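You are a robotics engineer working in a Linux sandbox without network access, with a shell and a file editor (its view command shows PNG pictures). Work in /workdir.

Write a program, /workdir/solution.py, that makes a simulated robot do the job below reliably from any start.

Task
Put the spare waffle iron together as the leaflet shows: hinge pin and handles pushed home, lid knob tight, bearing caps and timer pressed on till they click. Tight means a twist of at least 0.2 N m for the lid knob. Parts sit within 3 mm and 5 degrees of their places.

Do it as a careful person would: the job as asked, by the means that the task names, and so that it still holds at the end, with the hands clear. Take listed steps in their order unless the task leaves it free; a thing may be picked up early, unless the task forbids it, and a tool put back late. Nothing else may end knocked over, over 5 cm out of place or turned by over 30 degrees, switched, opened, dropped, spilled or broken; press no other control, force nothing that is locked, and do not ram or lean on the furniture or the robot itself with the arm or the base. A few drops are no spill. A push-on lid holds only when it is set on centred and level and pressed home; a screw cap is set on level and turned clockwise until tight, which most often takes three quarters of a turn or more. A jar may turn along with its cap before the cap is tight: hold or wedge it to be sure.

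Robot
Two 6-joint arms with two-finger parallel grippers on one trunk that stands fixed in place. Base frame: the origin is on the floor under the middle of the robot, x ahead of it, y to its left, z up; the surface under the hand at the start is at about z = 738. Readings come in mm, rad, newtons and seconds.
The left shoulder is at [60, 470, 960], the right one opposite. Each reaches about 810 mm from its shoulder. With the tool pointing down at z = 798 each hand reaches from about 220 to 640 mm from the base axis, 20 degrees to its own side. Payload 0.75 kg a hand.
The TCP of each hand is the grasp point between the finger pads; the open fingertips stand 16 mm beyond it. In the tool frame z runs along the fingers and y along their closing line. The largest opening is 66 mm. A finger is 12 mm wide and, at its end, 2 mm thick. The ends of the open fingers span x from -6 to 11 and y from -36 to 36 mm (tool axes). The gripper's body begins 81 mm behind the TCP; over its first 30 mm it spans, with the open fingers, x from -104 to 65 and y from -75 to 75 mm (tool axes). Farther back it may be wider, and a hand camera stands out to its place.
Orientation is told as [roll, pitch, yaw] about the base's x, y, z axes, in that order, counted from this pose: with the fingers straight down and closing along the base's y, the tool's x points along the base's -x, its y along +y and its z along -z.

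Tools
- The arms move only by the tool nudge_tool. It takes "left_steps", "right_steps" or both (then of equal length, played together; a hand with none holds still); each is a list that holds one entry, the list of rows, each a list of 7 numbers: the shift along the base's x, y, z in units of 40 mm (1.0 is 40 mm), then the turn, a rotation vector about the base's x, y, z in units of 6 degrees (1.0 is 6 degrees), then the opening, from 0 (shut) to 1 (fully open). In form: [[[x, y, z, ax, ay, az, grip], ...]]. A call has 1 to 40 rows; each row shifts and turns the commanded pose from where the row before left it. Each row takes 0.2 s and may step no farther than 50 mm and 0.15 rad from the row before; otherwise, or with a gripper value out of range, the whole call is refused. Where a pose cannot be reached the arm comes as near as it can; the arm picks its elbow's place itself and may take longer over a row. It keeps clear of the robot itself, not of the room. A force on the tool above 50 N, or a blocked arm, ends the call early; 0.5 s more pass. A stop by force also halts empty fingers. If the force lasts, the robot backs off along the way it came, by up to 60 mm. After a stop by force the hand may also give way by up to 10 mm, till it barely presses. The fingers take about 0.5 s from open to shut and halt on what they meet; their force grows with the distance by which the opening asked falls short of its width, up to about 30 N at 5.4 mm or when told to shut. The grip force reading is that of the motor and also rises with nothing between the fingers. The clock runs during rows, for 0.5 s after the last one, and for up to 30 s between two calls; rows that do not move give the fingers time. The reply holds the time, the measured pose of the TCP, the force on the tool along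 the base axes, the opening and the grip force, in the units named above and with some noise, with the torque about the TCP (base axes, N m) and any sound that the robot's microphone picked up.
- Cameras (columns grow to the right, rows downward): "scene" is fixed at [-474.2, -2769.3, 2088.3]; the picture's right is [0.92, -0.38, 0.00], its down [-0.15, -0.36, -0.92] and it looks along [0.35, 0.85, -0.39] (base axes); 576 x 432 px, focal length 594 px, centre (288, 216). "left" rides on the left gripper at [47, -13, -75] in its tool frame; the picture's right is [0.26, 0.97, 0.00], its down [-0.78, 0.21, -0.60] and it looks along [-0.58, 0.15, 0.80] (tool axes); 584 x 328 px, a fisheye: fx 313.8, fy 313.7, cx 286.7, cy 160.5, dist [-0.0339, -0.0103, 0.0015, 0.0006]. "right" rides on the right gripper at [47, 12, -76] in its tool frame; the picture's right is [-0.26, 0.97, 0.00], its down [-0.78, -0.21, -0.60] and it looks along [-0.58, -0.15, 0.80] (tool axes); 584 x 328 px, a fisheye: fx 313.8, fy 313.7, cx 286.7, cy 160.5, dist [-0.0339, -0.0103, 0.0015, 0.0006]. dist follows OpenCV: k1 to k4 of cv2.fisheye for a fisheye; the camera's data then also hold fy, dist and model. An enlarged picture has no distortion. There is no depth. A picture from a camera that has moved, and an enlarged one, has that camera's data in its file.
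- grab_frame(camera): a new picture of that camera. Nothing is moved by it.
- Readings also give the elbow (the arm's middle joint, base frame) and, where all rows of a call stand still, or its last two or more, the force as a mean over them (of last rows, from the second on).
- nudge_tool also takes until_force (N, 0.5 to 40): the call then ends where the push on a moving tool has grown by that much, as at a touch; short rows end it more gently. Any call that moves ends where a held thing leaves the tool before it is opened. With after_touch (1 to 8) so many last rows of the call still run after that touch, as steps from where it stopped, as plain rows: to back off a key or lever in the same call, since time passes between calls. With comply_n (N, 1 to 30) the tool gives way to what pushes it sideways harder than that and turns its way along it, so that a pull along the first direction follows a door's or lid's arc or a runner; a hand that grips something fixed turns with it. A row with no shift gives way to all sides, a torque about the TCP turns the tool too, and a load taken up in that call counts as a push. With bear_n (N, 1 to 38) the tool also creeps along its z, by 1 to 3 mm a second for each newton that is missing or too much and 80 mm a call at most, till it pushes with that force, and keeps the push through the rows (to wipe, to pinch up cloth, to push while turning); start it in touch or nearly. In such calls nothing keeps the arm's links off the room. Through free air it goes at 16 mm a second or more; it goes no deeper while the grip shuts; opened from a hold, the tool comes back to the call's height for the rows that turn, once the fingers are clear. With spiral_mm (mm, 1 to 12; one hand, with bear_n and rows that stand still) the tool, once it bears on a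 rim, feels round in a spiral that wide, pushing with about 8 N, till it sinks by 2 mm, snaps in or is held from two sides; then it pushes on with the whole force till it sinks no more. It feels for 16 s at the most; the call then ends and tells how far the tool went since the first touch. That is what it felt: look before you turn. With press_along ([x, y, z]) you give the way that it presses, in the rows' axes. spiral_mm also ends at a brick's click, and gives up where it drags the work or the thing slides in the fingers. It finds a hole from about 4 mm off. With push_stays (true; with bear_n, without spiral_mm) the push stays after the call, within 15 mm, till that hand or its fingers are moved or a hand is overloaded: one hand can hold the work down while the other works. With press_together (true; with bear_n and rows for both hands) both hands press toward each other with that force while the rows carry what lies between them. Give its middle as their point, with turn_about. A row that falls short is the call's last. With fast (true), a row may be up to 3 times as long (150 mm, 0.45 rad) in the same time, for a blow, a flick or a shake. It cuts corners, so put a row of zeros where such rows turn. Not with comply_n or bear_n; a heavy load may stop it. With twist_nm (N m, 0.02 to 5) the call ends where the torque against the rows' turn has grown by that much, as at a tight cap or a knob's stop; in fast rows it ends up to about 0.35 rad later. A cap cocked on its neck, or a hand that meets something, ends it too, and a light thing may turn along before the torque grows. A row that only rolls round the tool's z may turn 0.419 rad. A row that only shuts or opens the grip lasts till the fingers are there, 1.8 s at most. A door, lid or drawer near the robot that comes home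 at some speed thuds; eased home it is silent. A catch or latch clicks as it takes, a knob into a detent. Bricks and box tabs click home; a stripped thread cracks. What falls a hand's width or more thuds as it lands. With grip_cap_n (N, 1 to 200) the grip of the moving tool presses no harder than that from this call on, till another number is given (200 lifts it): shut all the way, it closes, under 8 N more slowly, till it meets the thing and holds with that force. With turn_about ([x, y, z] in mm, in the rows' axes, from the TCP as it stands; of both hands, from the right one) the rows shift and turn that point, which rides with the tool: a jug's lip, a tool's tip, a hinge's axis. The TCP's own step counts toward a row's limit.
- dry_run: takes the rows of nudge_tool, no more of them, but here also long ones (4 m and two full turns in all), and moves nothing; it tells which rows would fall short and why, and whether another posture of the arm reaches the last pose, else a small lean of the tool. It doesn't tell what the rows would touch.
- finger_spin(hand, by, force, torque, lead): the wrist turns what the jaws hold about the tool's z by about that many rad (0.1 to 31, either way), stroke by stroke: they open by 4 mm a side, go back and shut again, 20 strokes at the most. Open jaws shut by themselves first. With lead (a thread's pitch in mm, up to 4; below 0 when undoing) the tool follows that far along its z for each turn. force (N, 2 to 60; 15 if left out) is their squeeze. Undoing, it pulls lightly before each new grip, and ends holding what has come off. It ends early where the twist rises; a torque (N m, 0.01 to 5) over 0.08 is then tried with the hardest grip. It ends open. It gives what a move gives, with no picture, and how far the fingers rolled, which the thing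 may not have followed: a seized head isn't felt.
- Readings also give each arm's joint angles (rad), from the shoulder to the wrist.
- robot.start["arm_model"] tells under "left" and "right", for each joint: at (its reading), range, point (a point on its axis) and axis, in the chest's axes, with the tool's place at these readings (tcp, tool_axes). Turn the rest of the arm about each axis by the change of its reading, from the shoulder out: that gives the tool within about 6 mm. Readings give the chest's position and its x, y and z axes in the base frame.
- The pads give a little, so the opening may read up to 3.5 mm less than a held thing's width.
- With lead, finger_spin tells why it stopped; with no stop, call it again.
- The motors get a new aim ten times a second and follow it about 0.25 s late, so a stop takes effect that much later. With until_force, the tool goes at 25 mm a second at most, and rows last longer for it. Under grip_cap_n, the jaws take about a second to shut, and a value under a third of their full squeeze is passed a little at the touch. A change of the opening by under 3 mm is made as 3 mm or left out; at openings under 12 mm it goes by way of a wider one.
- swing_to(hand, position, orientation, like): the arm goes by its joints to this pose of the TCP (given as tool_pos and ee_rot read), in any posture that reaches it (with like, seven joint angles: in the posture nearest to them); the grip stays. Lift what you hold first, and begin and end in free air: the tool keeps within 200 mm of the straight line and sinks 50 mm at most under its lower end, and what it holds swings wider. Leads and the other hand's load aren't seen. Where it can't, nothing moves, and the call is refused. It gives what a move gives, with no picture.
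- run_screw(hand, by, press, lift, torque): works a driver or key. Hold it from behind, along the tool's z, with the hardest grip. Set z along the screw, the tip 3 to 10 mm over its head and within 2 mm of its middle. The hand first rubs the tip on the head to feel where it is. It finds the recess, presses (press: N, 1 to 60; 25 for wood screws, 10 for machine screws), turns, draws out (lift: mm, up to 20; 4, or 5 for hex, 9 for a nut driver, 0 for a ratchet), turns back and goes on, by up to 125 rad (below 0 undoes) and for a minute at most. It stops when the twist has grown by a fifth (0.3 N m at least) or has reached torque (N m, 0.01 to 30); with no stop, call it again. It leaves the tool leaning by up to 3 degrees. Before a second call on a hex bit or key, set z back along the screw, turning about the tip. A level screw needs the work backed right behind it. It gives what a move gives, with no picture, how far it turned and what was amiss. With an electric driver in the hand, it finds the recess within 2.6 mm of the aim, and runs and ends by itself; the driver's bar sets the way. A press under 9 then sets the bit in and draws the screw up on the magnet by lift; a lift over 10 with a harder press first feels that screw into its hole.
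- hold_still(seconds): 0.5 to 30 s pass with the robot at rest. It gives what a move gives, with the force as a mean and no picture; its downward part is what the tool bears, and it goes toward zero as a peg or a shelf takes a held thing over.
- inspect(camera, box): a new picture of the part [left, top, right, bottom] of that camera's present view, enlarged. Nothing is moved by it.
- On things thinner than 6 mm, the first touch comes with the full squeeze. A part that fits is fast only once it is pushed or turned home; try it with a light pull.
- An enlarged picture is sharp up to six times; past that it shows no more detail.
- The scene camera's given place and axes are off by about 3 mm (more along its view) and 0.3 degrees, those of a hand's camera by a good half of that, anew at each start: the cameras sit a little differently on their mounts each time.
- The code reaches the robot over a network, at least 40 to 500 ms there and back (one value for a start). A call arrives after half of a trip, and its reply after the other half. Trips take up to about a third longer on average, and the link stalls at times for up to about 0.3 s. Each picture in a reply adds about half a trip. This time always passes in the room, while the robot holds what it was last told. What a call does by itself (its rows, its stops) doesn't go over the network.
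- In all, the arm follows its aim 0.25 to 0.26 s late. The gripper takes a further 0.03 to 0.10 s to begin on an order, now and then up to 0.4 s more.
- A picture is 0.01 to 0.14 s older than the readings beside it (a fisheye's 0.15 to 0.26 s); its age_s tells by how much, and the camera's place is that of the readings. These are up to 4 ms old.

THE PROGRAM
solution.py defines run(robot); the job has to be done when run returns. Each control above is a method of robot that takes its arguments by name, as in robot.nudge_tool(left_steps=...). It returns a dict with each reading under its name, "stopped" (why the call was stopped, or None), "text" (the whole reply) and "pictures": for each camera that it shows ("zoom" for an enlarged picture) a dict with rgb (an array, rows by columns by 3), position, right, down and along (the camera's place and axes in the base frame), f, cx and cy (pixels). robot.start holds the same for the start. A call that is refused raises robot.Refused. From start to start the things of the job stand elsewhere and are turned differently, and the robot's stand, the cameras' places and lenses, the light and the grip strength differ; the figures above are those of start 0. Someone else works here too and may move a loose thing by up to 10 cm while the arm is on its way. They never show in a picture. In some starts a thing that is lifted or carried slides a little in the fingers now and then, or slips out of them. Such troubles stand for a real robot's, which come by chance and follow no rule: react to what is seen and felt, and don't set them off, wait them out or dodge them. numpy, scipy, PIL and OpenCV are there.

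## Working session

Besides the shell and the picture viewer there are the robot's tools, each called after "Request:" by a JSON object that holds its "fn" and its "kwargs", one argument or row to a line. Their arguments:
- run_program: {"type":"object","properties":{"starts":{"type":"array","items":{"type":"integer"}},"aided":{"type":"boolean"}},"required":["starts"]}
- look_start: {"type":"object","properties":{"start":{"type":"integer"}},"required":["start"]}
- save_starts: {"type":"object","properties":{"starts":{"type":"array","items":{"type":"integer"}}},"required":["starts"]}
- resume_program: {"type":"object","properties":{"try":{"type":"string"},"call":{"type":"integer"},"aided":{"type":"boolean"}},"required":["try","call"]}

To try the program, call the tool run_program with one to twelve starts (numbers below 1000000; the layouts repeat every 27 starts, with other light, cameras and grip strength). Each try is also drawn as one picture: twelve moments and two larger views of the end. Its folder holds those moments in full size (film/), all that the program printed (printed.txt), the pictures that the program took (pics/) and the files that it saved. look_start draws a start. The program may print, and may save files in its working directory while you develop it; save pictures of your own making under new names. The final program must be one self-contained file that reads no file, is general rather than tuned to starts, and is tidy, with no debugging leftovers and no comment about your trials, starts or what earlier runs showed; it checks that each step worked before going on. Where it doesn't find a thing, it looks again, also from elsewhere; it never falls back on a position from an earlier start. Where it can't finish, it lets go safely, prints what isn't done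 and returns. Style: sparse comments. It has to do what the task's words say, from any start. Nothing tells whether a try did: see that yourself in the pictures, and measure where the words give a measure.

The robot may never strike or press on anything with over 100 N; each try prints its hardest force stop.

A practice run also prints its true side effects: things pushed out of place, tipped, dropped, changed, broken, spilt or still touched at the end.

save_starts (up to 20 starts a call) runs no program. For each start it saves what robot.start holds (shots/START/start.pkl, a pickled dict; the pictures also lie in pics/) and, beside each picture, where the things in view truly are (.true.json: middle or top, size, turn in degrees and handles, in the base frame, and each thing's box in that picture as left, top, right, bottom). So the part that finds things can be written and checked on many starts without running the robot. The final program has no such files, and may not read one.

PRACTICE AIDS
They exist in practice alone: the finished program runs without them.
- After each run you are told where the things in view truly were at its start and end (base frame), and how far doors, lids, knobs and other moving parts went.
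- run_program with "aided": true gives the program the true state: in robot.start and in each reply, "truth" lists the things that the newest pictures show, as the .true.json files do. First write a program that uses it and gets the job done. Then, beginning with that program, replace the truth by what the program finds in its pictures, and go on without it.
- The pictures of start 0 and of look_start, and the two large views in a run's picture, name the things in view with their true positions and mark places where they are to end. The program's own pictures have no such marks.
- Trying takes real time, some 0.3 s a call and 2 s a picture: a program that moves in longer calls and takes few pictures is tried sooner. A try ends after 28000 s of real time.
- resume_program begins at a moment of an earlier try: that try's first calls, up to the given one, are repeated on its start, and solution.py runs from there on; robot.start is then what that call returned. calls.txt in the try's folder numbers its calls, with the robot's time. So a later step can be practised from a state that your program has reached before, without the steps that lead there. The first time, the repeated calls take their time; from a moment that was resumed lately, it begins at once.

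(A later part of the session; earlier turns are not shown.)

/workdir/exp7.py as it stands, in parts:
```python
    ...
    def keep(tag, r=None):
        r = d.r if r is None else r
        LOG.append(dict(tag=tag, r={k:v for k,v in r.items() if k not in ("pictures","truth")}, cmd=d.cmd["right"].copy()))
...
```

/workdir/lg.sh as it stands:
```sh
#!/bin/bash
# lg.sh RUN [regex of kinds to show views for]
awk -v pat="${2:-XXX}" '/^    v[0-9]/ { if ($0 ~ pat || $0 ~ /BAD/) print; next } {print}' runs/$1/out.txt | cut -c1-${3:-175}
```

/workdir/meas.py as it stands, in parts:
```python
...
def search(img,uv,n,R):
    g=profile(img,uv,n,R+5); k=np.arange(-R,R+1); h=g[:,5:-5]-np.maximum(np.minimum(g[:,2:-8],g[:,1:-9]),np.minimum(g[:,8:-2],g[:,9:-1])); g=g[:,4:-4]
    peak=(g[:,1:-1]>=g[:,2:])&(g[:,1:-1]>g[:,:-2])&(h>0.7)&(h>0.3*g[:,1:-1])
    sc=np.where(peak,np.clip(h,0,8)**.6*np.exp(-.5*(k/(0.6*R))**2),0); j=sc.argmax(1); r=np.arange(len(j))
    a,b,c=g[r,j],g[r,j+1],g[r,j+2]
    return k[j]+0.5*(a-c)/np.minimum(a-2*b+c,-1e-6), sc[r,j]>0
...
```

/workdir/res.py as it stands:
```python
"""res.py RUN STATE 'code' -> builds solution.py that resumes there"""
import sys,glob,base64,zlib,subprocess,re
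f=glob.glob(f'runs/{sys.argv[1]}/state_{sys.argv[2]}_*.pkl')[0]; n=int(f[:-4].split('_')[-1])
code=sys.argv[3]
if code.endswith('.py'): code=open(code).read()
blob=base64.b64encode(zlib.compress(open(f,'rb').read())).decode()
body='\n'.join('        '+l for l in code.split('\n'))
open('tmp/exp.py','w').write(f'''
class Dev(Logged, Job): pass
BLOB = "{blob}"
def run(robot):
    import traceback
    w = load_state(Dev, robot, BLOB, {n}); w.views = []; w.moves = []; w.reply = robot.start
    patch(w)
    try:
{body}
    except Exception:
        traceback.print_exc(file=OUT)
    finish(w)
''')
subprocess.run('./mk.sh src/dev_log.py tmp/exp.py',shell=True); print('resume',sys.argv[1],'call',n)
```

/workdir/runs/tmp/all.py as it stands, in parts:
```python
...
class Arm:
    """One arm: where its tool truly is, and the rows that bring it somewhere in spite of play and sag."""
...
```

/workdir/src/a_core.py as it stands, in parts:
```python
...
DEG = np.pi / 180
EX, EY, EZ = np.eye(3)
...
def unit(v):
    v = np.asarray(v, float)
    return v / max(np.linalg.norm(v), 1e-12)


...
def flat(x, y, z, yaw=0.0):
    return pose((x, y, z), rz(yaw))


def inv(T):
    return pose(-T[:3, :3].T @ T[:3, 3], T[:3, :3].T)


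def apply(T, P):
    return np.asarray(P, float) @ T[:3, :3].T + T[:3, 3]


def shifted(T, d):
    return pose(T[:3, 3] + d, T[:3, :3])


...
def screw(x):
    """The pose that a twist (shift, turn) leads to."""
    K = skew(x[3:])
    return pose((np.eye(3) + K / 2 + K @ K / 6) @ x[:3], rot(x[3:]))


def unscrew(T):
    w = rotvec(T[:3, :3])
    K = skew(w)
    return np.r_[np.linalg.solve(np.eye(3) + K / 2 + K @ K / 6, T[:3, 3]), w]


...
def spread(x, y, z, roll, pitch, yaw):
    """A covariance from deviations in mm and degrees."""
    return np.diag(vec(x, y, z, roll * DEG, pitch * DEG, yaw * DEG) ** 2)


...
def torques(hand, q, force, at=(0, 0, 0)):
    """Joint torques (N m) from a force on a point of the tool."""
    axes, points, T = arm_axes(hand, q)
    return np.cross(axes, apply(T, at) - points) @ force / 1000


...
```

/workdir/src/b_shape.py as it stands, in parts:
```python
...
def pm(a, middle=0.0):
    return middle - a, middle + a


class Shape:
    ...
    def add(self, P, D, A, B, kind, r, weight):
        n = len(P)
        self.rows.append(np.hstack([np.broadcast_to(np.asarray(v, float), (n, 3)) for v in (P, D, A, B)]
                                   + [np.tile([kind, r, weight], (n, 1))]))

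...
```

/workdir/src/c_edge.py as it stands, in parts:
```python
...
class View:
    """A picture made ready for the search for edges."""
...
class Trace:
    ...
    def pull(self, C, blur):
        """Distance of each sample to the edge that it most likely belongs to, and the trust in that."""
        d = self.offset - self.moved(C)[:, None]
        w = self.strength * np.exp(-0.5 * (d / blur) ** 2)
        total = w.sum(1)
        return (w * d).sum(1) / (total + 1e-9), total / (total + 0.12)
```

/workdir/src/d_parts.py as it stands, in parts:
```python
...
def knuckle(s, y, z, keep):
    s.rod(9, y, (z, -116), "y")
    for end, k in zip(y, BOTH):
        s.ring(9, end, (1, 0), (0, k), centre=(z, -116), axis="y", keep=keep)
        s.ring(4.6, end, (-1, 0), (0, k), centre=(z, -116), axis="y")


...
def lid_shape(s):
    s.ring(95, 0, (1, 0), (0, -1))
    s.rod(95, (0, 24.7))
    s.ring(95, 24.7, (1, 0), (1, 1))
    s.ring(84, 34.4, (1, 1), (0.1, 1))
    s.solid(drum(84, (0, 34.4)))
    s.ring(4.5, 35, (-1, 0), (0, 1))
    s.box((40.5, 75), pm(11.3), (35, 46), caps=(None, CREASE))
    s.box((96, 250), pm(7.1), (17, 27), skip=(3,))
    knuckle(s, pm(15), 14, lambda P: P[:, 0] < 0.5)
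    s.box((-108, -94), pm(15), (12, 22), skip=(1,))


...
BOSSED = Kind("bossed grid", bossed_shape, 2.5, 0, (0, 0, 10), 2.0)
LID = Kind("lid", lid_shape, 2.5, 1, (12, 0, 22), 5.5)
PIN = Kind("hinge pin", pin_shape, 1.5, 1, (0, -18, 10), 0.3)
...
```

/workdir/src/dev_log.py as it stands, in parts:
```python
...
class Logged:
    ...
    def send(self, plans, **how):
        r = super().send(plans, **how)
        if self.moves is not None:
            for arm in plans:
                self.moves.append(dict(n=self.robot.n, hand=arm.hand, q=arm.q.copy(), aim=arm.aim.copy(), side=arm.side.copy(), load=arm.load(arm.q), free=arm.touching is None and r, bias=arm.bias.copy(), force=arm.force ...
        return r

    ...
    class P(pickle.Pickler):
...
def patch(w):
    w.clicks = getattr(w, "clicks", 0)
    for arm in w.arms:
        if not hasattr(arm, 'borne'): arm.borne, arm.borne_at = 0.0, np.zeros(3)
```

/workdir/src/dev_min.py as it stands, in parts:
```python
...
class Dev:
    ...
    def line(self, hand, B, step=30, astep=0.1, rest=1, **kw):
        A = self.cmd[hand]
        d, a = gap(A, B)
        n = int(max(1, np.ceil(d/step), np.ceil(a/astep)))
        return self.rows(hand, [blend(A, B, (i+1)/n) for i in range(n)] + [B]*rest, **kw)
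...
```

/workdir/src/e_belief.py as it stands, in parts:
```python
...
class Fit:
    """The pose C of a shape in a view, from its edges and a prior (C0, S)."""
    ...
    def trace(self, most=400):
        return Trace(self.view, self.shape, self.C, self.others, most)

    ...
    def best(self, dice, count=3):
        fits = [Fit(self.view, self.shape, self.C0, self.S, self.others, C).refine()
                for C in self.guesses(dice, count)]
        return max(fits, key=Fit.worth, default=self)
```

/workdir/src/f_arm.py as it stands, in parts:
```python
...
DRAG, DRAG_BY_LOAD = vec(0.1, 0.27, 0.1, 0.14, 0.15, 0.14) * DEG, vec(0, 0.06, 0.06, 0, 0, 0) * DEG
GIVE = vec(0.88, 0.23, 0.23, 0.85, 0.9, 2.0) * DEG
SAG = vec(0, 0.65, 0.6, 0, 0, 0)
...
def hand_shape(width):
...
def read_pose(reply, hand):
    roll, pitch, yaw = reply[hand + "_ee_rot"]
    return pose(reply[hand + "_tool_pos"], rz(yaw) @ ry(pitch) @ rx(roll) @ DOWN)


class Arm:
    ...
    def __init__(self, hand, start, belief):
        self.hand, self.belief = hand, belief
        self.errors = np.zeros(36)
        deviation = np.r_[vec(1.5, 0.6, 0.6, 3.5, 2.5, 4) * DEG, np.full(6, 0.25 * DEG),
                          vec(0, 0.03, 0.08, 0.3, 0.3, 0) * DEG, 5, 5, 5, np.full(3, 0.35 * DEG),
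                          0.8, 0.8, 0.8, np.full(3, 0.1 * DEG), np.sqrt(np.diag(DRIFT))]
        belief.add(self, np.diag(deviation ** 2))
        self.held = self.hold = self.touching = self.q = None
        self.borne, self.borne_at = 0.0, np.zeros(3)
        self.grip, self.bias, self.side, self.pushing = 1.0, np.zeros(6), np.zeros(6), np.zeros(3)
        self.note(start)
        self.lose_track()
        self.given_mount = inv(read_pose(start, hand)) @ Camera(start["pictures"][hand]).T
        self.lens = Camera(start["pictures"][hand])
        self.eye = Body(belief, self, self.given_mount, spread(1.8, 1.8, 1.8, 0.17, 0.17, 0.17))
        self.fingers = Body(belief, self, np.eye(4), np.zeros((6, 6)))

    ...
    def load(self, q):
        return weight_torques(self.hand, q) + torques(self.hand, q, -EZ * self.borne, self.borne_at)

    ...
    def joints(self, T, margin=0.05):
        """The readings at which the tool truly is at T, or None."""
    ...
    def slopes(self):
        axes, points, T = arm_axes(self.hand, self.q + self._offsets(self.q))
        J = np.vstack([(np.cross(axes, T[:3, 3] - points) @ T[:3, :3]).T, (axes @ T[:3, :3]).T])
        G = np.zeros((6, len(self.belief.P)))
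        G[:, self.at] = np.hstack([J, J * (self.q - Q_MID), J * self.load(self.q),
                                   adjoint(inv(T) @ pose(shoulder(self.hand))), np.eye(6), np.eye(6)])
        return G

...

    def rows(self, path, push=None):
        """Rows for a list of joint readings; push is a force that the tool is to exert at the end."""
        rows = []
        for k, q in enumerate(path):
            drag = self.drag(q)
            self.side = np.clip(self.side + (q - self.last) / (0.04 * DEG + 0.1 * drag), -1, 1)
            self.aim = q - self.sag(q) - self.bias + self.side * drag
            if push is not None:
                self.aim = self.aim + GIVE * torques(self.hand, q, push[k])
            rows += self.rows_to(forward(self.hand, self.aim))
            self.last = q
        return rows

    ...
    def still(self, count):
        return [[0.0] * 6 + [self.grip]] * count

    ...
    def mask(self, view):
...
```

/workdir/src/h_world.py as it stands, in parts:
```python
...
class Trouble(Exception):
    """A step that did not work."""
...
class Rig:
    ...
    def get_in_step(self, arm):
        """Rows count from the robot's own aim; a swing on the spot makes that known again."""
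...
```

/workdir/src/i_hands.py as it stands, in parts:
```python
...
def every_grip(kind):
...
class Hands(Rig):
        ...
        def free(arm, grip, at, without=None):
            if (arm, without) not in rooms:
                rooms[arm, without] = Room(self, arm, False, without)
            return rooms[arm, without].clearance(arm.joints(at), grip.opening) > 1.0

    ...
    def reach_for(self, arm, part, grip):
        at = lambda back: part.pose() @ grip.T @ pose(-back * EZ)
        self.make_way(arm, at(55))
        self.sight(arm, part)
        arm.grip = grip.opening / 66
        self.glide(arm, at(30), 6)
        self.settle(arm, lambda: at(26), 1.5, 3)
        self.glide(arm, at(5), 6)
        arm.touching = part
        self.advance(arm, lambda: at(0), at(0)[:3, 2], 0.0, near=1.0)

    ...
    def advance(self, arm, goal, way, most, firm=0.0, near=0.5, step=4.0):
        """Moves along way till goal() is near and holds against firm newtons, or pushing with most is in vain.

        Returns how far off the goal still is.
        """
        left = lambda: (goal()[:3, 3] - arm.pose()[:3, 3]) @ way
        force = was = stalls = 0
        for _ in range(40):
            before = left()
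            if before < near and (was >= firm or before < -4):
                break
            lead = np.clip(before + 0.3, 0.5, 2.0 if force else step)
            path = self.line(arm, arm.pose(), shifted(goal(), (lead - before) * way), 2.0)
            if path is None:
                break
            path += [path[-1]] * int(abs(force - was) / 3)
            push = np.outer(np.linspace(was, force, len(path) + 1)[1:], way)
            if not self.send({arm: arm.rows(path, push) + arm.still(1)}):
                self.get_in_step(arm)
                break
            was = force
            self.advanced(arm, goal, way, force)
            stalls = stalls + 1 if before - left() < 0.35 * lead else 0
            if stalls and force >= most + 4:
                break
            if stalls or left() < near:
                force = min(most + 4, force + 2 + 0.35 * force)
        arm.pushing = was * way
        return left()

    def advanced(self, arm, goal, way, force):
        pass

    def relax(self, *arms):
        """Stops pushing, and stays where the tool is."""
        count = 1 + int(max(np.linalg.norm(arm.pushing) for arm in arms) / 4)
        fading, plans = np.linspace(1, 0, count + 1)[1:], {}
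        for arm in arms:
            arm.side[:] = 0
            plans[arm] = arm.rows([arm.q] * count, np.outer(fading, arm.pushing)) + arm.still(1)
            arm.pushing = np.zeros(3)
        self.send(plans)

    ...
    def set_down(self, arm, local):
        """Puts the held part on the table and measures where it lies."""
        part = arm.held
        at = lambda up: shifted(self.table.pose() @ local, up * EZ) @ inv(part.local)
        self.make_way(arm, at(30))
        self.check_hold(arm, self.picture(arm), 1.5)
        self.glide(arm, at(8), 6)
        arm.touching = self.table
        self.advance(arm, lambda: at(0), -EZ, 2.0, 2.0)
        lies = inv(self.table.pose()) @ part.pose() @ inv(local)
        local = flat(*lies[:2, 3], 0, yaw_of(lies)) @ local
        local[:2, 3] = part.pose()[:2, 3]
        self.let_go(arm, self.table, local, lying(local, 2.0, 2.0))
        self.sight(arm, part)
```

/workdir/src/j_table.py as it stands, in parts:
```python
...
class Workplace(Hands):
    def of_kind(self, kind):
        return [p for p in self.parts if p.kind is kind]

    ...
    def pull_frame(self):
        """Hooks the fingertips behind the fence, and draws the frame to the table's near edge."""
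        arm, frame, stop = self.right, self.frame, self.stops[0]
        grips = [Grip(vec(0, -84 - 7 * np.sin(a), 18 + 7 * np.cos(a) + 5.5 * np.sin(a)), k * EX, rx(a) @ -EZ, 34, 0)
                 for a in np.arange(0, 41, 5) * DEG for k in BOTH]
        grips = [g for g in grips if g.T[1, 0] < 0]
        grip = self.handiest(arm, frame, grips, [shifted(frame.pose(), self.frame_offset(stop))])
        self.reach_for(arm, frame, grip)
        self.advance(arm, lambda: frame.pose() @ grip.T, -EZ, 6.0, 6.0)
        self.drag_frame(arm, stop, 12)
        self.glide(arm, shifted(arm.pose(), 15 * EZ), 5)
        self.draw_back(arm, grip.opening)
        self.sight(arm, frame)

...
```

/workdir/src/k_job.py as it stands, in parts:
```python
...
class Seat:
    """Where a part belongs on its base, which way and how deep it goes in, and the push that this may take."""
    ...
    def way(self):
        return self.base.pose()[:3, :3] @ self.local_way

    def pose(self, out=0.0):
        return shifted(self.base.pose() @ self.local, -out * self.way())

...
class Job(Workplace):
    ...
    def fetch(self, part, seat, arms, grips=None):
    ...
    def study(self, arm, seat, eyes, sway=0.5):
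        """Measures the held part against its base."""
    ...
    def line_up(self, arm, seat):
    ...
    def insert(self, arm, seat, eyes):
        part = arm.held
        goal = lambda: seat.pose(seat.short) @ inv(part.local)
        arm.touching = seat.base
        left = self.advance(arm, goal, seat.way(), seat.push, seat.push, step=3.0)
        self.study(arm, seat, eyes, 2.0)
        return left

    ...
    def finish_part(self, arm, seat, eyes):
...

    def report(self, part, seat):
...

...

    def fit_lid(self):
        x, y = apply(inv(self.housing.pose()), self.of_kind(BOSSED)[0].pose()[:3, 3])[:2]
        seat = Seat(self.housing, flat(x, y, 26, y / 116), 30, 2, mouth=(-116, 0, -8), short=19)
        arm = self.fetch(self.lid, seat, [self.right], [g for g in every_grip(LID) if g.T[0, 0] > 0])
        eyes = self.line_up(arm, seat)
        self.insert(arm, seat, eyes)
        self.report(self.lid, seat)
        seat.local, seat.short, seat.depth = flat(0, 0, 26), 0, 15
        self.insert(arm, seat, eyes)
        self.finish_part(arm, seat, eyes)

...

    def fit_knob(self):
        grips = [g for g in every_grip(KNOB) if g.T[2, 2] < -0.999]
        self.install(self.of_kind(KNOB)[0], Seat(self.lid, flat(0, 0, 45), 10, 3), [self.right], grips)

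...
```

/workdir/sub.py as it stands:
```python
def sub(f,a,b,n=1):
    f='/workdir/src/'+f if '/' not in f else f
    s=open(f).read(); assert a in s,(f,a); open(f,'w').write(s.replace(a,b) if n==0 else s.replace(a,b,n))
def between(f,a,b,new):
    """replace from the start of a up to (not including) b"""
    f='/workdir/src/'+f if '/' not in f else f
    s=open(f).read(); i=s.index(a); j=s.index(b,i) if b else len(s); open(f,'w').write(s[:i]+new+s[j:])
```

```bash
cd /workdir; python - <<'E'
from sub import *
sub('src/f_arm.py','0.85, 0.9, 2.0) * DEG','0.85, 0.9, 3.0) * DEG')
sub('src/f_arm.py','''    def rows(self, path''','''    def softness(self, way):
        """How far the tool gives along a direction, in mm for each newton."""
        return 1000 * GIVE @ torques(self.hand, self.q, way) ** 2

    def rows(self, path''')
sub('src/f_arm.py','self.held = self.hold = self.touching = self.q = None','self.held = self.hold = self.touching = self.eased = self.q = None')
sub('src/f_arm.py','''        rows = []
        for k, q in enumerate(path):''','''        rows, self.eased = [], None
        for k, q in enumerate(path):''')
between('src/i_hands.py','        left = lambda: (goal()[:3, 3] - arm.pose()[:3, 3]) @ way\n        force = was','    def advanced(self','''        off = lambda: goal()[:3, 3] - arm.pose()[:3, 3]
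        force, was, trim, clicks, soft = 0.0, 0.0, np.zeros(3), self.clicks, arm.softness(way)
        for _ in range(45):
            before = off() @ way
            if before < near and (was >= firm or before < -4):
                break
            lead = np.clip(before + 0.3, 0.5, 2.0 if force > 1.5 else step)
            path = self.line(arm, arm.pose(), shifted(goal(), (lead - before) * way + trim), 2.0)
            if path is None:
                break
            path += [path[-1]] * int(abs(force - was) / 3)
            push = np.outer(np.linspace(was, force, len(path) + 1)[1:], way)
            if not self.send({arm: arm.rows(path, push) + arm.still(1)}):
                self.get_in_step(arm)
                was = 0.0
                break
            was, gain = force, before - off() @ way
            self.advanced(arm, goal, way, force)
            aside = off() - (off() @ way) * way
            trim = 0.85 * trim + 0.6 * unit(aside) * max(0, np.linalg.norm(aside) - 0.4)
            trim *= min(1, 2.5 / (np.linalg.norm(trim) + 1e-9))
            stalled = gain < 0.35 * lead
            if self.clicks > clicks or stalled and force >= most:
                break
            if stalled or off() @ way < near:
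                force = min(most, force + min(2.0, 2.5 / soft) + 0.35 * force)
            else:
                force = max(0, force - max(0, gain - lead) / soft)
        arm.pushing, arm.eased = was * way, arm.joints(shifted(goal(), -(off() @ way) * way), 0.0)
        return off() @ way

''')
sub('src/i_hands.py','''            arm.side[:] = 0
            plans[arm] = arm.rows([arm.q] * count,''','''            arm.side[1:3] = 0
            arm.last = arm.q if arm.eased is None else (arm.q + arm.eased) / 2
            plans[arm] = arm.rows([arm.last] * count,''')
sub('src/i_hands.py','at(0)[:3, 2], 0.0, near=1.0)','at(0)[:3, 2], 4.0, near=1.0)')
sub('src/i_hands.py','-EZ, 2.0, 2.0)','-EZ, 6.0, 2.0)')
sub('src/j_table.py','-EZ, 6.0, 6.0)','-EZ, 10.0, 6.0)')
sub('src/k_job.py','seat.way(), seat.push, seat.push, step=3.0)','seat.way(), seat.push + 4, seat.push * (not seat.short), step=3.0)')
between('src/k_job.py','    def fit_lid(self):','    def fit_knob(self):','''    def play(self, arm, poses, push=None):
        path = [arm.joints(T, 0.0) for T in poses]
        if any(q is None for q in path):
            raise Trouble(f"the {arm.hand} hand does not reach")
        self.get_in_step(arm)
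        arm.pushing = np.zeros(3) if push is None else push
        return self.send({arm: arm.rows(path, [arm.pushing] * len(path)) + arm.still(1)})

    def fit_lid(self):
        lid = self.lid
        x, y = apply(inv(self.housing.pose()), self.of_kind(BOSSED)[0].pose()[:3, 3])[:2]
        seat = Seat(self.housing, flat(x, y, 26, y / 116), 29, 2, mouth=(-116, 0, -8), short=23)
        arm = self.fetch(lid, seat, [self.right], [g for g in every_grip(LID) if g.T[0, 0] > 0])
        eyes = self.line_up(arm, seat)
        self.insert(arm, seat, eyes)
        self.report(lid, seat)
        self.play(arm, [seat.pose(23 - 0.25 * k) @ flat(0, 0, 0, 2.5 * DEG * np.sin(k * np.pi / 4)) @ inv(lid.local)
                        for k in range(1, 37)])
        self.study(arm, seat, eyes, 2.0)
        self.report(lid, seat)
        seat.local, seat.short, seat.depth = flat(0, 0, 26), 0, 15
        self.insert(arm, seat, eyes)
        self.finish_part(arm, seat, eyes)

    def pin_seat(self):
        return Seat(self.housing, flat(-116, -11, 30), 60, 25, EY, (0, 45, 10))

    def fit_pin(self):
        seat = self.pin_seat()
        grips = [g for g in every_grip(PIN) if g.T[1, 0] < 0]
        arm = self.fetch(self.of_kind(PIN)[0], seat, [self.right], grips)
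        self.line_up(arm, seat)

''')
sub('src/dev_log.py',"        if not hasattr(arm, 'borne')","        arm.eased = None\n        if not hasattr(arm, 'borne')")
E
python res.py 024_start24 s9 'run_steps(w, 9, 10)'
```

```text
2346 solution.py
resume 024_start24 call 576
```

Request:
{"fn": "resume_program", "kwargs": {
  "try": "024_start24",
  "call": 576,
  "aided": true
}}

```text
start 24: the program ran to its end; ended at 1184 s after 66 calls; force stops 0; side effects: iron pin is still touched; picture: runs/025_start24/film.png
truly, at the start (base frame, mm): waffle iron frame middle [633.0, -211.0, 801.0], turned -84.0 degrees; drip pan middle [691.0, -685.0, 765.0], turned -79.0 degrees; bearing block middle [437.0, -111.0, 769.0], turned -101.0 degrees; bearing block middle [483.0, -187.0, 769.0], turned -83.0 degrees; iron housing middle [367.0, 201.0, 774.0], turned -83.0 degrees; eared waffle grid middle [614.0, 105.0, 762.0], turned -84.0 degrees; bossed waffle grid middle [598.0, 346.0, 778.0], turned -77.0 degrees; iron lid middle [440.0, -622.0, 772.0], turned -85.0 degrees; hinge pin middle [359.0, -319.0, 759.0], turned -109.0 degrees; iron handle middle [478.0, -350.0, 759.0], turned -101.0 degrees; iron handle middle [589.0, -448.0, 759.0], turned -9.0 degrees; bearing cap middle [454.0, -45.0, 767.0], turned -74.0 degrees; bearing cap middle [315.0, -118.0, 767.0], turned -178.0 degrees; lid knob middle [429.0, -172.0, 760.0], turned 180.0 degrees; clip-on timer middle [705.0, -468.0, 759.0], turned -68.0 degrees
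truly, at the end (base frame, mm): waffle iron frame middle [404.0, -123.0, 801.0], turned -84.0 degrees; drip pan middle [405.0, -123.0, 783.0], turned 96.0 degrees; bearing block middle [388.0, 26.0, 861.0], turned -84.0 degrees; bearing block middle [419.0, -273.0, 861.0], turned -84.0 degrees; iron housing middle [408.0, -164.0, 880.0], turned -84.0 degrees; eared waffle grid middle [402.0, -123.0, 872.0], turned -84.0 degrees; bossed waffle grid middle [402.0, -123.0, 907.0], turned 157.0 degrees; iron lid middle [408.0, -185.0, 908.0], turned -85.0 degrees; hinge pin middle [319.0, -13.0, 895.0], turned -83.0 degrees; iron handle middle [395.0, -717.0, 759.0], turned 97.0 degrees; iron handle middle [589.0, -448.0, 759.0], turned -9.0 degrees; bearing cap middle [389.0, 26.0, 871.0], turned -85.0 degrees; bearing cap middle [419.0, -273.0, 871.0], turned -83.0 degrees; lid knob middle [512.0, -764.0, 760.0], turned 97.0 degrees; clip-on timer middle [705.0, -468.0, 759.0], turned -68.0 degrees
truly, parts that move: high chair tray turns from 0 (shut) to 95 (open) degrees: -0 at the start, -0 to -0 on the way, -0 at the end
```

```bash
cd /workdir; ./lg.sh 025_start24 "pin|lid " 150
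```

```text
#### step 9 fit_lid c576 t1043 cpu1
== take lid right c576 r 402 tilt 0 slant 0
    v578 r lid           ok  m0.65 n289 s 4.0 d(0.6 0.3 1.2 | -0.0 0.1 0.2) err [ 0.54 -2.1  -2.92] 0.3
    v578 r hinge pin     ok  m0.65 n 27 s 5.0 d(0.2 -1.2 -0.1 | -0.0 0.0 -0.1) err [ 0.28 -1.85 -2.88] -0.4
      adv c582 r F0.0 left -0.1 off (-0.8 -0.2 -0.1 | 0.0 0.2 -0.1) w38.8 f[ 0. -0.  5.] dq[ 0.2  0.3  1.1  0.6 -1.1 -0.5]
    v585 r lid           ok  m0.61 n223 s 2.2 d(0.5 -0.1 0.8 | -0.5 0.6 0.1) err [-0.19 -1.51  0.44] 0.4
   held w23.8 (0.7 -0.3 -0.4 | -0.5 -0.6 -0.1)
    v590 r lid           ok  m0.68 n220 s 0.5 d(0.2 0.3 -0.5 | 0.3 -0.4 0.2) err [0.08 0.66 1.5 ] 0.3
    v591 l lid           ok  m0.62 n237 s 7.5 d(-0.6 0.5 -0.6 | 0.4 -0.6 0.2) err [0.35 0.86 0.7 ] 0.4
    v596 r lid           ok  m0.69 n220 s 0.1 d(0.0 -0.0 0.0 | -0.1 0.0 -0.1) err [ 1.29  0.61 -1.65] -0.2
    v597 l lid           ok  m0.61 n236 s 2.3 d(0.3 0.0 -0.1 | 0.2 -0.2 0.1) err [ 1.3   0.42 -1.83] -0.1
    v597 l bossed grid   BAD m0.26 n 81 s36.3 d(0.1 0.8 1.0 | -0.3 -0.3 -3.4) err [-0.01  0.46 -1.4 ] 0.0
      adv c599 r F0.0 left 4.9 off (-0.7 -0.2 4.9 | 0.1 -0.2 -0.0) w23.8 f[ 3.  3. -0.] dq[ 0.4  1.   0.1 -0.   0.1  0.4]
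      adv c600 r F0.0 left 3.1 off (0.1 0.2 3.1 | 0.1 -0.2 0.1) w23.8 f[-2. -1. -1.] dq[ 0.3  1.   0.3 -0.  -0.4  0.3]
      adv c601 r F0.0 left 0.1 off (-0.1 0.3 0.1 | 0.2 -0.3 0.1) w23.8 f[ 2.  2. -0.] dq[ 0.2  1.   0.2 -0.   0.   0.3]
    v602 r lid           ok  m0.69 n218 s 0.2 d(-0.0 0.0 -0.0 | -0.4 0.1 -0.4) err [ 0.5   0.57 -0.47] -0.5
    v603 l lid           ok  m0.62 n240 s 5.7 d(0.4 0.3 0.1 | 0.5 -0.3 0.3) err [ 0.67  0.32 -0.53] -0.3
    v603 l bossed grid   BAD m0.27 n 36 s 0.9 d(0.1 -0.0 -0.1 | -0.0 0.1 0.0) err [-0.03  0.47 -1.42] 0.0
   REPORT c603 lid vs seat (-0.2 0.4 23.1 | 0.3 0.0 -0.1) truth [407.0, -186.0, 927.0] z[902.0, 951.0] yaw -85.0
    v605 r lid           ok  m0.69 n211 s 0.0 d(-0.1 -0.2 0.0 | -0.2 0.2 0.1) err [ 0.87  0.31 -1.89] -0.1
    v606 l lid           ok  m0.65 n248 s 2.0 d(0.1 0.1 -0.1 | 0.3 -0.3 0.1) err [ 0.89  0.06 -2.35] -0.0
    v606 l bossed grid   BAD m0.19 n 54 s 8.3 d(-0.1 -0.1 -0.2 | 0.1 -0.0 -0.0) err [-0.01  0.59 -1.43] -0.0
   REPORT c606 lid vs seat (-0.0 -0.4 13.3 | -0.2 -0.1 0.2) truth [406.0, -186.0, 917.0] z[894.0, 940.0] yaw -85.0
      adv c607 r F0.0 left 11.2 off (-0.3 0.5 11.2 | -0.1 -0.1 0.0) w23.8 f[-11.  -9.  -8.] dq[ 0.2  0.8 -0.2 -0.2 -0.5  0.2]
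      adv c608 r F0.0 left 9.6 off (0.0 0.5 9.6 | 0.1 -0.3 0.2) w23.8 f[ 1.  2. -0.] dq[ 0.2  1.   0.6  0.  -0.3  0.3]
      adv c609 r F0.0 left 7.3 off (0.2 1.2 7.3 | 0.0 -0.3 0.3) w23.8 f[1. 1. 0.] dq[ 0.1  0.8  0.8  0.  -0.4  0.3]
      adv c610 r F0.0 left 4.3 off (-0.9 -0.4 4.3 | -0.1 -0.1 0.3) w23.8 f[3. 3. 0.] dq[ 0.1  0.9  0.4  0.  -0.3  0.5]
      adv c611 r F0.0 left 4.0 off (-0.4 0.1 4.0 | 0.2 -0.3 0.0) w23.8 f[1. 1. 2.] dq[ 0.2  1.2  0.5 -0.1 -0.4  0.4]
      adv c612 r F2.0 left 4.0 off (-0.4 0.1 4.0 | 0.1 -0.3 0.0) w23.8 f[-10. -10.  -2.] dq[ 0.1  1.3 -0.1  0.  -0.1  0.2]
      adv c613 r F4.7 left 3.9 off (0.0 0.6 3.9 | 0.0 0.0 0.1) w23.8 f[-8. -6.  1.] dq[ 0.2  1.3  0.4 -0.2 -0.5  0.3]
      adv c614 r F6.0 left 3.7 off (0.1 0.7 3.7 | 0.0 -0.2 0.1) w23.8 f[-3. -4.  8.] dq[ 0.1  1.5  1.2 -0.1 -0.6  0.4]
    v615 r lid           ok  m0.69 n211 s 0.6 d(-0.2 -0.2 0.8 | -0.9 0.7 -0.4) err [ 0.76  0.46 -1.22] -0.2
    v616 l lid           ok  m0.66 n248 s20.1 d(-0.1 -0.1 -0.7 | 0.5 -0.7 0.7) err [ 0.19  0.93 -1.35] 0.1
    v621 r lid           ok  m0.69 n330 s 1.7 d(0.8 -2.2 0.7 | 0.2 -0.7 -1.1) err [-0.95  0.83 -1.78] -0.0
    v622 l lid           ok  m0.71 n199 s 7.6 d(0.2 -0.0 -0.7 | -0.4 -0.1 0.4) err [-0.68  0.59 -2.46] 0.2
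   REPORT c622 lid vs seat (-0.4 -2.3 4.2 | -0.3 -0.3 -0.8) truth [408.0, -185.0, 908.0] z[885.0, 931.0] yaw -85.0
## saved s10 622
#### step 10 fit_pin c622 t1129 cpu9
== take hinge pin right c622 r 507 tilt 10 slant 0
    v624 r hinge pin     ok  m0.75 n125 s 8.3 d(1.4 0.3 0.6 | -0.1 -0.1 -1.0) err [ 1.8  -1.74 -3.17] -1.3
    v624 r lid knob      ok  m0.78 n 24 s 6.0 d(0.6 -1.2 0.3 | 0.0 0.1 0.0) err [ 0.6  -2.52 -2.94] 0.0
      adv c628 r F0.0 left -0.4 off (-0.6 0.3 -0.4 | 0.1 0.1 0.0) w35.8 f[-10.   5.   4.] dq[ 0.1  0.4  0.8  0.7 -1.  -0.3]
    v631 r hinge pin     ok  m0.74 n121 s 3.7 d(-0.3 -1.3 0.8 | -1.5 0.7 0.4) err [-0.87 -2.48 -2.84] -0.8
   held w19.0 (0.4 -0.0 -1.6 | -0.7 1.4 -0.2)
    v636 r hinge pin     ok  m0.74 n144 s 2.3 d(-0.2 -0.3 0.2 | 0.6 -0.8 -0.1) err [-1.09  1.73 -0.13] 0.2
    v636 r lid           ok  m0.67 n132 s 1.3 d(-0.5 0.2 0.2 | 0.1 -0.0 -0.0) err [-0.7   0.64 -2.38] 0.1
    v637 l hinge pin     ok  m0.70 n119 s10.6 d(0.7 1.1 1.1 | 0.9 0.2 -0.3) err [-0.62  1.35 -0.07] 0.1
    v637 l lid           ok  m0.66 n267 s 4.6 d(-0.2 -0.4 -0.4 | 0.1 0.4 -0.2) err [-0.75  0.67 -2.37] 0.1
    v640 r hinge pin     ok  m0.77 n134 s 1.2 d(-0.1 -0.0 -0.1 | -0.1 -0.5 0.0) err [-0.5   1.46 -0.61] -0.0
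    v640 r lid           ok  m0.63 n127 s 1.1 d(-0.2 0.0 0.1 | 0.0 0.0 -0.1) err [-0.72  0.69 -2.2 ] 0.1
    v641 l hinge pin     ok  m0.60 n171 s 7.7 d(0.1 0.3 -0.7 | 0.0 -0.2 -0.3) err [-0.3   1.19 -1.26] -0.2
    v641 l lid           ok  m0.63 n314 s13.7 d(-0.1 0.0 -1.0 | 0.0 0.1 -0.1) err [-0.71  0.65 -2.44] 0.1
## saved s11 642
```

```bash
cd /workdir; rm -f tmp/a.png; python - <<'E'
import pickle,cv2,numpy as np
V={v['n']:v for v in pickle.load(open('runs/025_start24/views.pkl','rb'))}
ims=[]
for n in (640,641):
    raw=(255*(V[n]['pic']['rgb']/255.)**0.7).astype(np.uint8)[...,::-1]; mk=cv2.imread('runs/025_start24/v%04d.jpg'%n)
    ims.append(np.hstack([cv2.resize(i,None,fx=1.5,fy=1.5,interpolation=cv2.INTER_CUBIC) for i in (raw,mk)]))
cv2.imwrite('tmp/a.png',np.vstack(ims))
E
```

```text
(no output)
```

View /workdir/tmp/a.png

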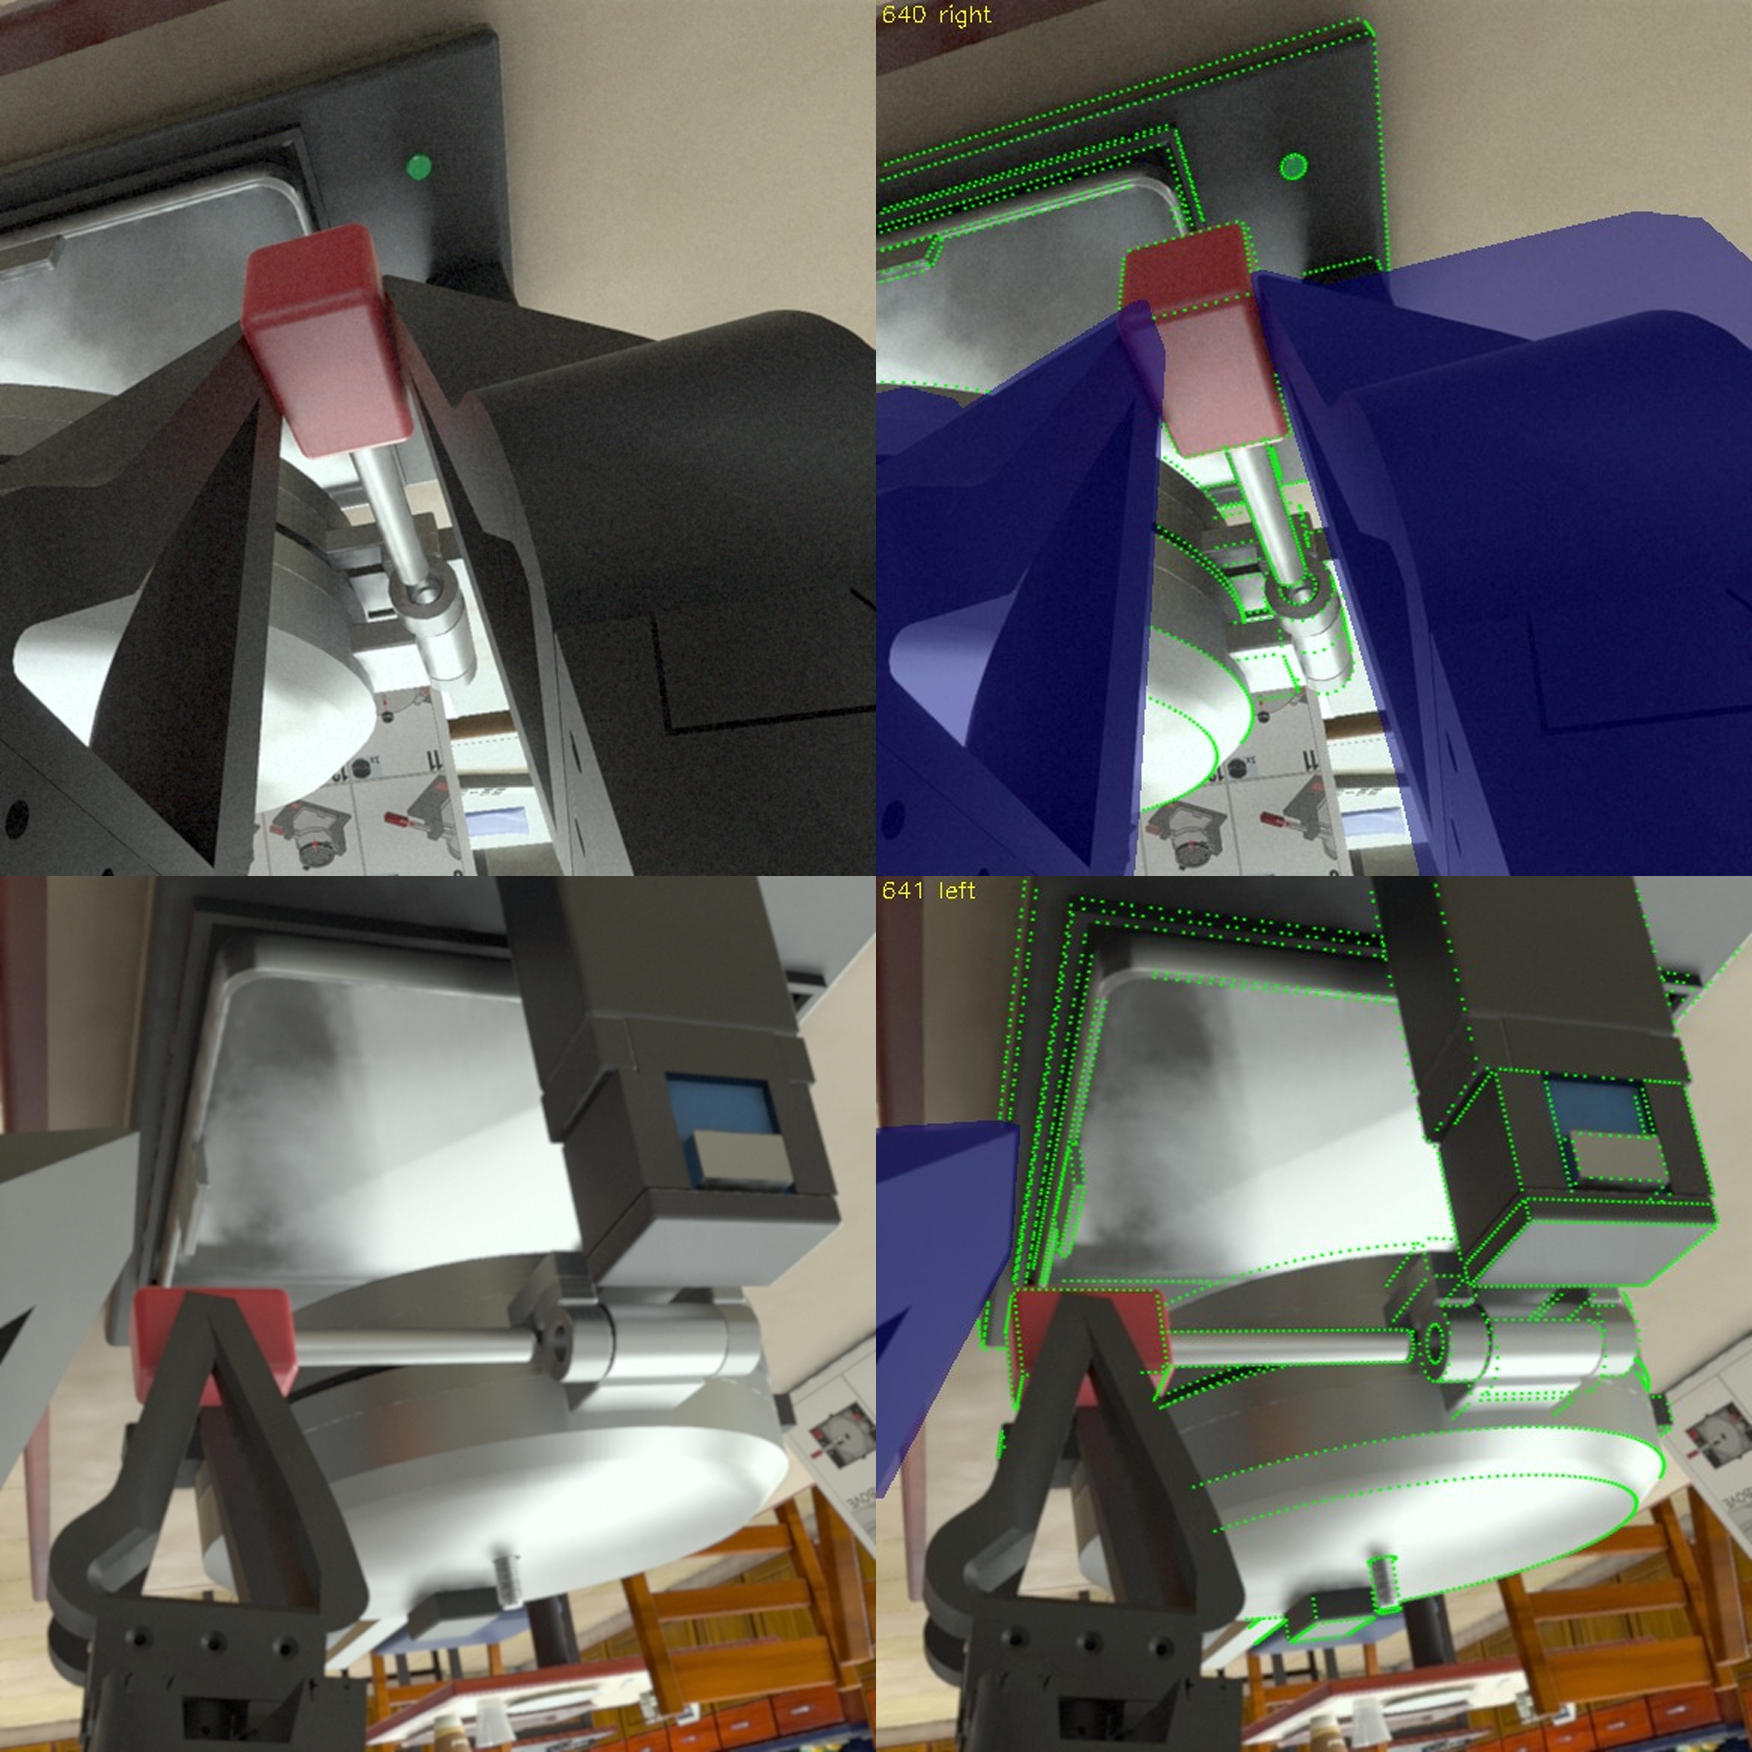

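```bash
cd /workdir; ls -la runs/*/views.pkl; python - <<'E'
from sub import *
sub('src/d_parts.py','knuckle(s, pm(15), 14,','knuckle(s, pm(15), 10,')
sub('src/d_parts.py','pm(15), (12, 22), skip','pm(15), (8, 18), skip')
E
cat > tune.py <<'E'
"""tune.py KIND.. : offsets of each model edge over all saved views"""
import pickle,glob,sys,numpy as np,inspect,os
np.set_printoptions(suppress=True,precision=1,linewidth=200)
src=''.join(open(f).read() for f in sorted(glob.glob('/workdir/src/[a-g]_*.py')))
exec(src)
class A: pass
def views(pat='*'):
    for f in sorted(glob.glob(f'/workdir/runs/{pat}/views.pkl')):
        for v in pickle.load(open(f,'rb')) or []:
            v['run']=f.split('/')[-2][:3]; yield v
def view_of(v):
    view=View(v['pic']); a=A(); a.eye=A(); a.eye.local=inv(read_pose(v['reply'],v['hand']))@view.cam.T; a.width=v['reply'][v['hand']+'_gripper_width']
    Arm.mask(a,view); view.free=cv2.erode(view.free.astype(np.uint8),np.ones((int(view.cam.f[0]/25),)*2))>0
    return view
if __name__=='__main__':
  kinds=[globals()[k] for k in sys.argv[1:]]; D={k:[] for k in kinds}
  for v in views():
    view=None; back=inv(v['eye'])
    for name,T in v['truth']:
        for k in kinds:
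            if k.name!=name: continue
            C=back@shifted(T,(0,0,-1.5)); P=apply(C,k.shape.middle); scale=v['pic']['f']/np.linalg.norm(P)
            if scale<(2 if k.shape.size<60 else 1.0) or P[2]<20: continue
            view=view or view_of(v)
            others=[(o.shape,back@shifted(B,(0,0,-1.5))) for n,B in v['truth'] for o in globals().values() if isinstance(o,Kind) and o.name==n and B is not T and np.linalg.norm(B[:3,3]-T[:3,3])<300]
            oh='left' if v['hand']=='right' else 'right'
            others.append((hand_shape(v['reply'][oh+'_gripper_width']),inv(view.cam.T)@read_pose(v['reply'],oh)))
            f=Fit(view,k.shape,C,spread(2,2,2,1,1,1),others)
            if f.trace().weight.sum()<50: continue
            f=f.best(np.random.RandomState(0))
            if f.match>0.5:
                t=f.trace(1500); t.search(9); D[k].append([t,f.C,f.C0,scale])
  for k in kinds:
    s=k.shape; ids=np.concatenate([np.full(len(r),i) for i,r in enumerate(s.rows)]); n=len(s.rows)
    U=s.A.copy(); V=np.cross(s.D,U); V*=np.where((V*s.B).sum(1)<-1e-6,-1,1)[:,None]
    off=np.zeros(2*n); X0=[d[0].X.copy() for d in D[k]]
    for blur in (2.5,2,1.6,1.3,1.2,1.1,1.1):
        H=np.eye(2*n)/0.8**2; g=-H@off; keep=[]; cnt=np.zeros(n); tr=np.zeros(n)
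        for d,X in zip(D[k],X0):
            t,C,C0,scale=d; i=ids[t.index]; t.X=X+U[t.index]*off[2*i,None]+V[t.index]*off[2*i+1,None]
            r,trust=t.pull(C,blur); w=trust*t.weight*0.1/(0.45**2+(0.22*scale)**2); J=t.slopes(C)
            np.add.at(cnt,i,t.weight); np.add.at(tr,i,trust*t.weight)
            K=np.zeros((len(i),2*n)); K[np.arange(len(i)),2*i]=(J[:,:3]*U[t.index]).sum(1); K[np.arange(len(i)),2*i+1]=(J[:,:3]*V[t.index]).sum(1)
            St=np.linalg.inv(spread(1.5,1.5,1.5,0.7,0.7,0.7)); Hi=np.linalg.inv((J.T*w)@J+St); B=(J.T*w)@K; gp=(J.T*w)@r-St@unscrew(inv(C0)@C)
            H+=(K.T*w)@K-B.T@Hi@B; g+=(K.T*w)@r-B.T@Hi@gp; keep.append((Hi,B,gp))
        dx=np.linalg.solve(H,g); off+=dx
        for d,(Hi,B,gp) in zip(D[k],keep): d[1]=d[1]@screw(Hi@(gp-B@dx))
    sd=np.sqrt(np.diag(np.linalg.inv(H)))
    print('=====',k.name,len(D[k]),'views; trust %.2f'%(tr.sum()/cnt.sum()))
    for i,r in enumerate(s.rows):
        if cnt[i]<25: continue
        j=np.flatnonzero(ids==i)[0]; o=U[j]*off[2*i]+V[j]*off[2*i+1]; ring=np.ptp(r[:,3:6],axis=0).max()>0.1
        corner=lambda a:a[:3]+a[13]*(a[6:9]+a[9:12])/(1+a[6:9]@a[9:12])
        if np.linalg.norm(o)>0.45 or tr[i]/cnt[i]<0.4: print('  ','ring' if ring else 'line','xyz'[abs(r[0,3:6]).argmax()],corner(r[0] if ring else r.mean(0)),'move',o,'sd',sd[2*i:2*i+2],'n%d trust %.2f'%(cnt[i],tr[i]/cnt[i]))
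E
time python tune.py FRAME PAN HOUSING LID
```

```text
-rw-r--r-- 1 agent agent  9910411 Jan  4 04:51 runs/012_start16/views.pkl
-rw-r--r-- 1 agent agent  9910388 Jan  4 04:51 runs/012_start2/views.pkl
-rw-r--r-- 1 agent agent 31686092 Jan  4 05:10 runs/014_start24/views.pkl
-rw-r--r-- 1 agent agent 24233097 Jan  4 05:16 runs/015_start24/views.pkl
-rw-r--r-- 1 agent agent 34843806 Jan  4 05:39 runs/016_start24/views.pkl
-rw-r--r-- 1 agent agent 34896347 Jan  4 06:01 runs/017_start24/views.pkl
-rw-r--r-- 1 agent agent 28133776 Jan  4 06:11 runs/018_start24/views.pkl
-rw-r--r-- 1 agent agent 10538371 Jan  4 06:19 runs/019_start24/views.pkl
-rw-r--r-- 1 agent agent 14281133 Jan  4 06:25 runs/020_start24/views.pkl
-rw-r--r-- 1 agent agent  6379417 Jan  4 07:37 runs/021_start24/views.pkl
-rw-r--r-- 1 agent agent 11591185 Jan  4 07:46 runs/022_start24/views.pkl
-rw-r--r-- 1 agent agent  6375607 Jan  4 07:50 runs/023_start24/views.pkl
-rw-r--r-- 1 agent agent 25703863 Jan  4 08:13 runs/024_start24/views.pkl
-rw-r--r-- 1 agent agent 16512899 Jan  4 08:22 runs/025_start24/views.pklbash:  2028 Killed                     python tune.py FRAME PAN HOUSING LID

real	2m13.265s
user	1m9.385s
sys	0m19.203s
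```

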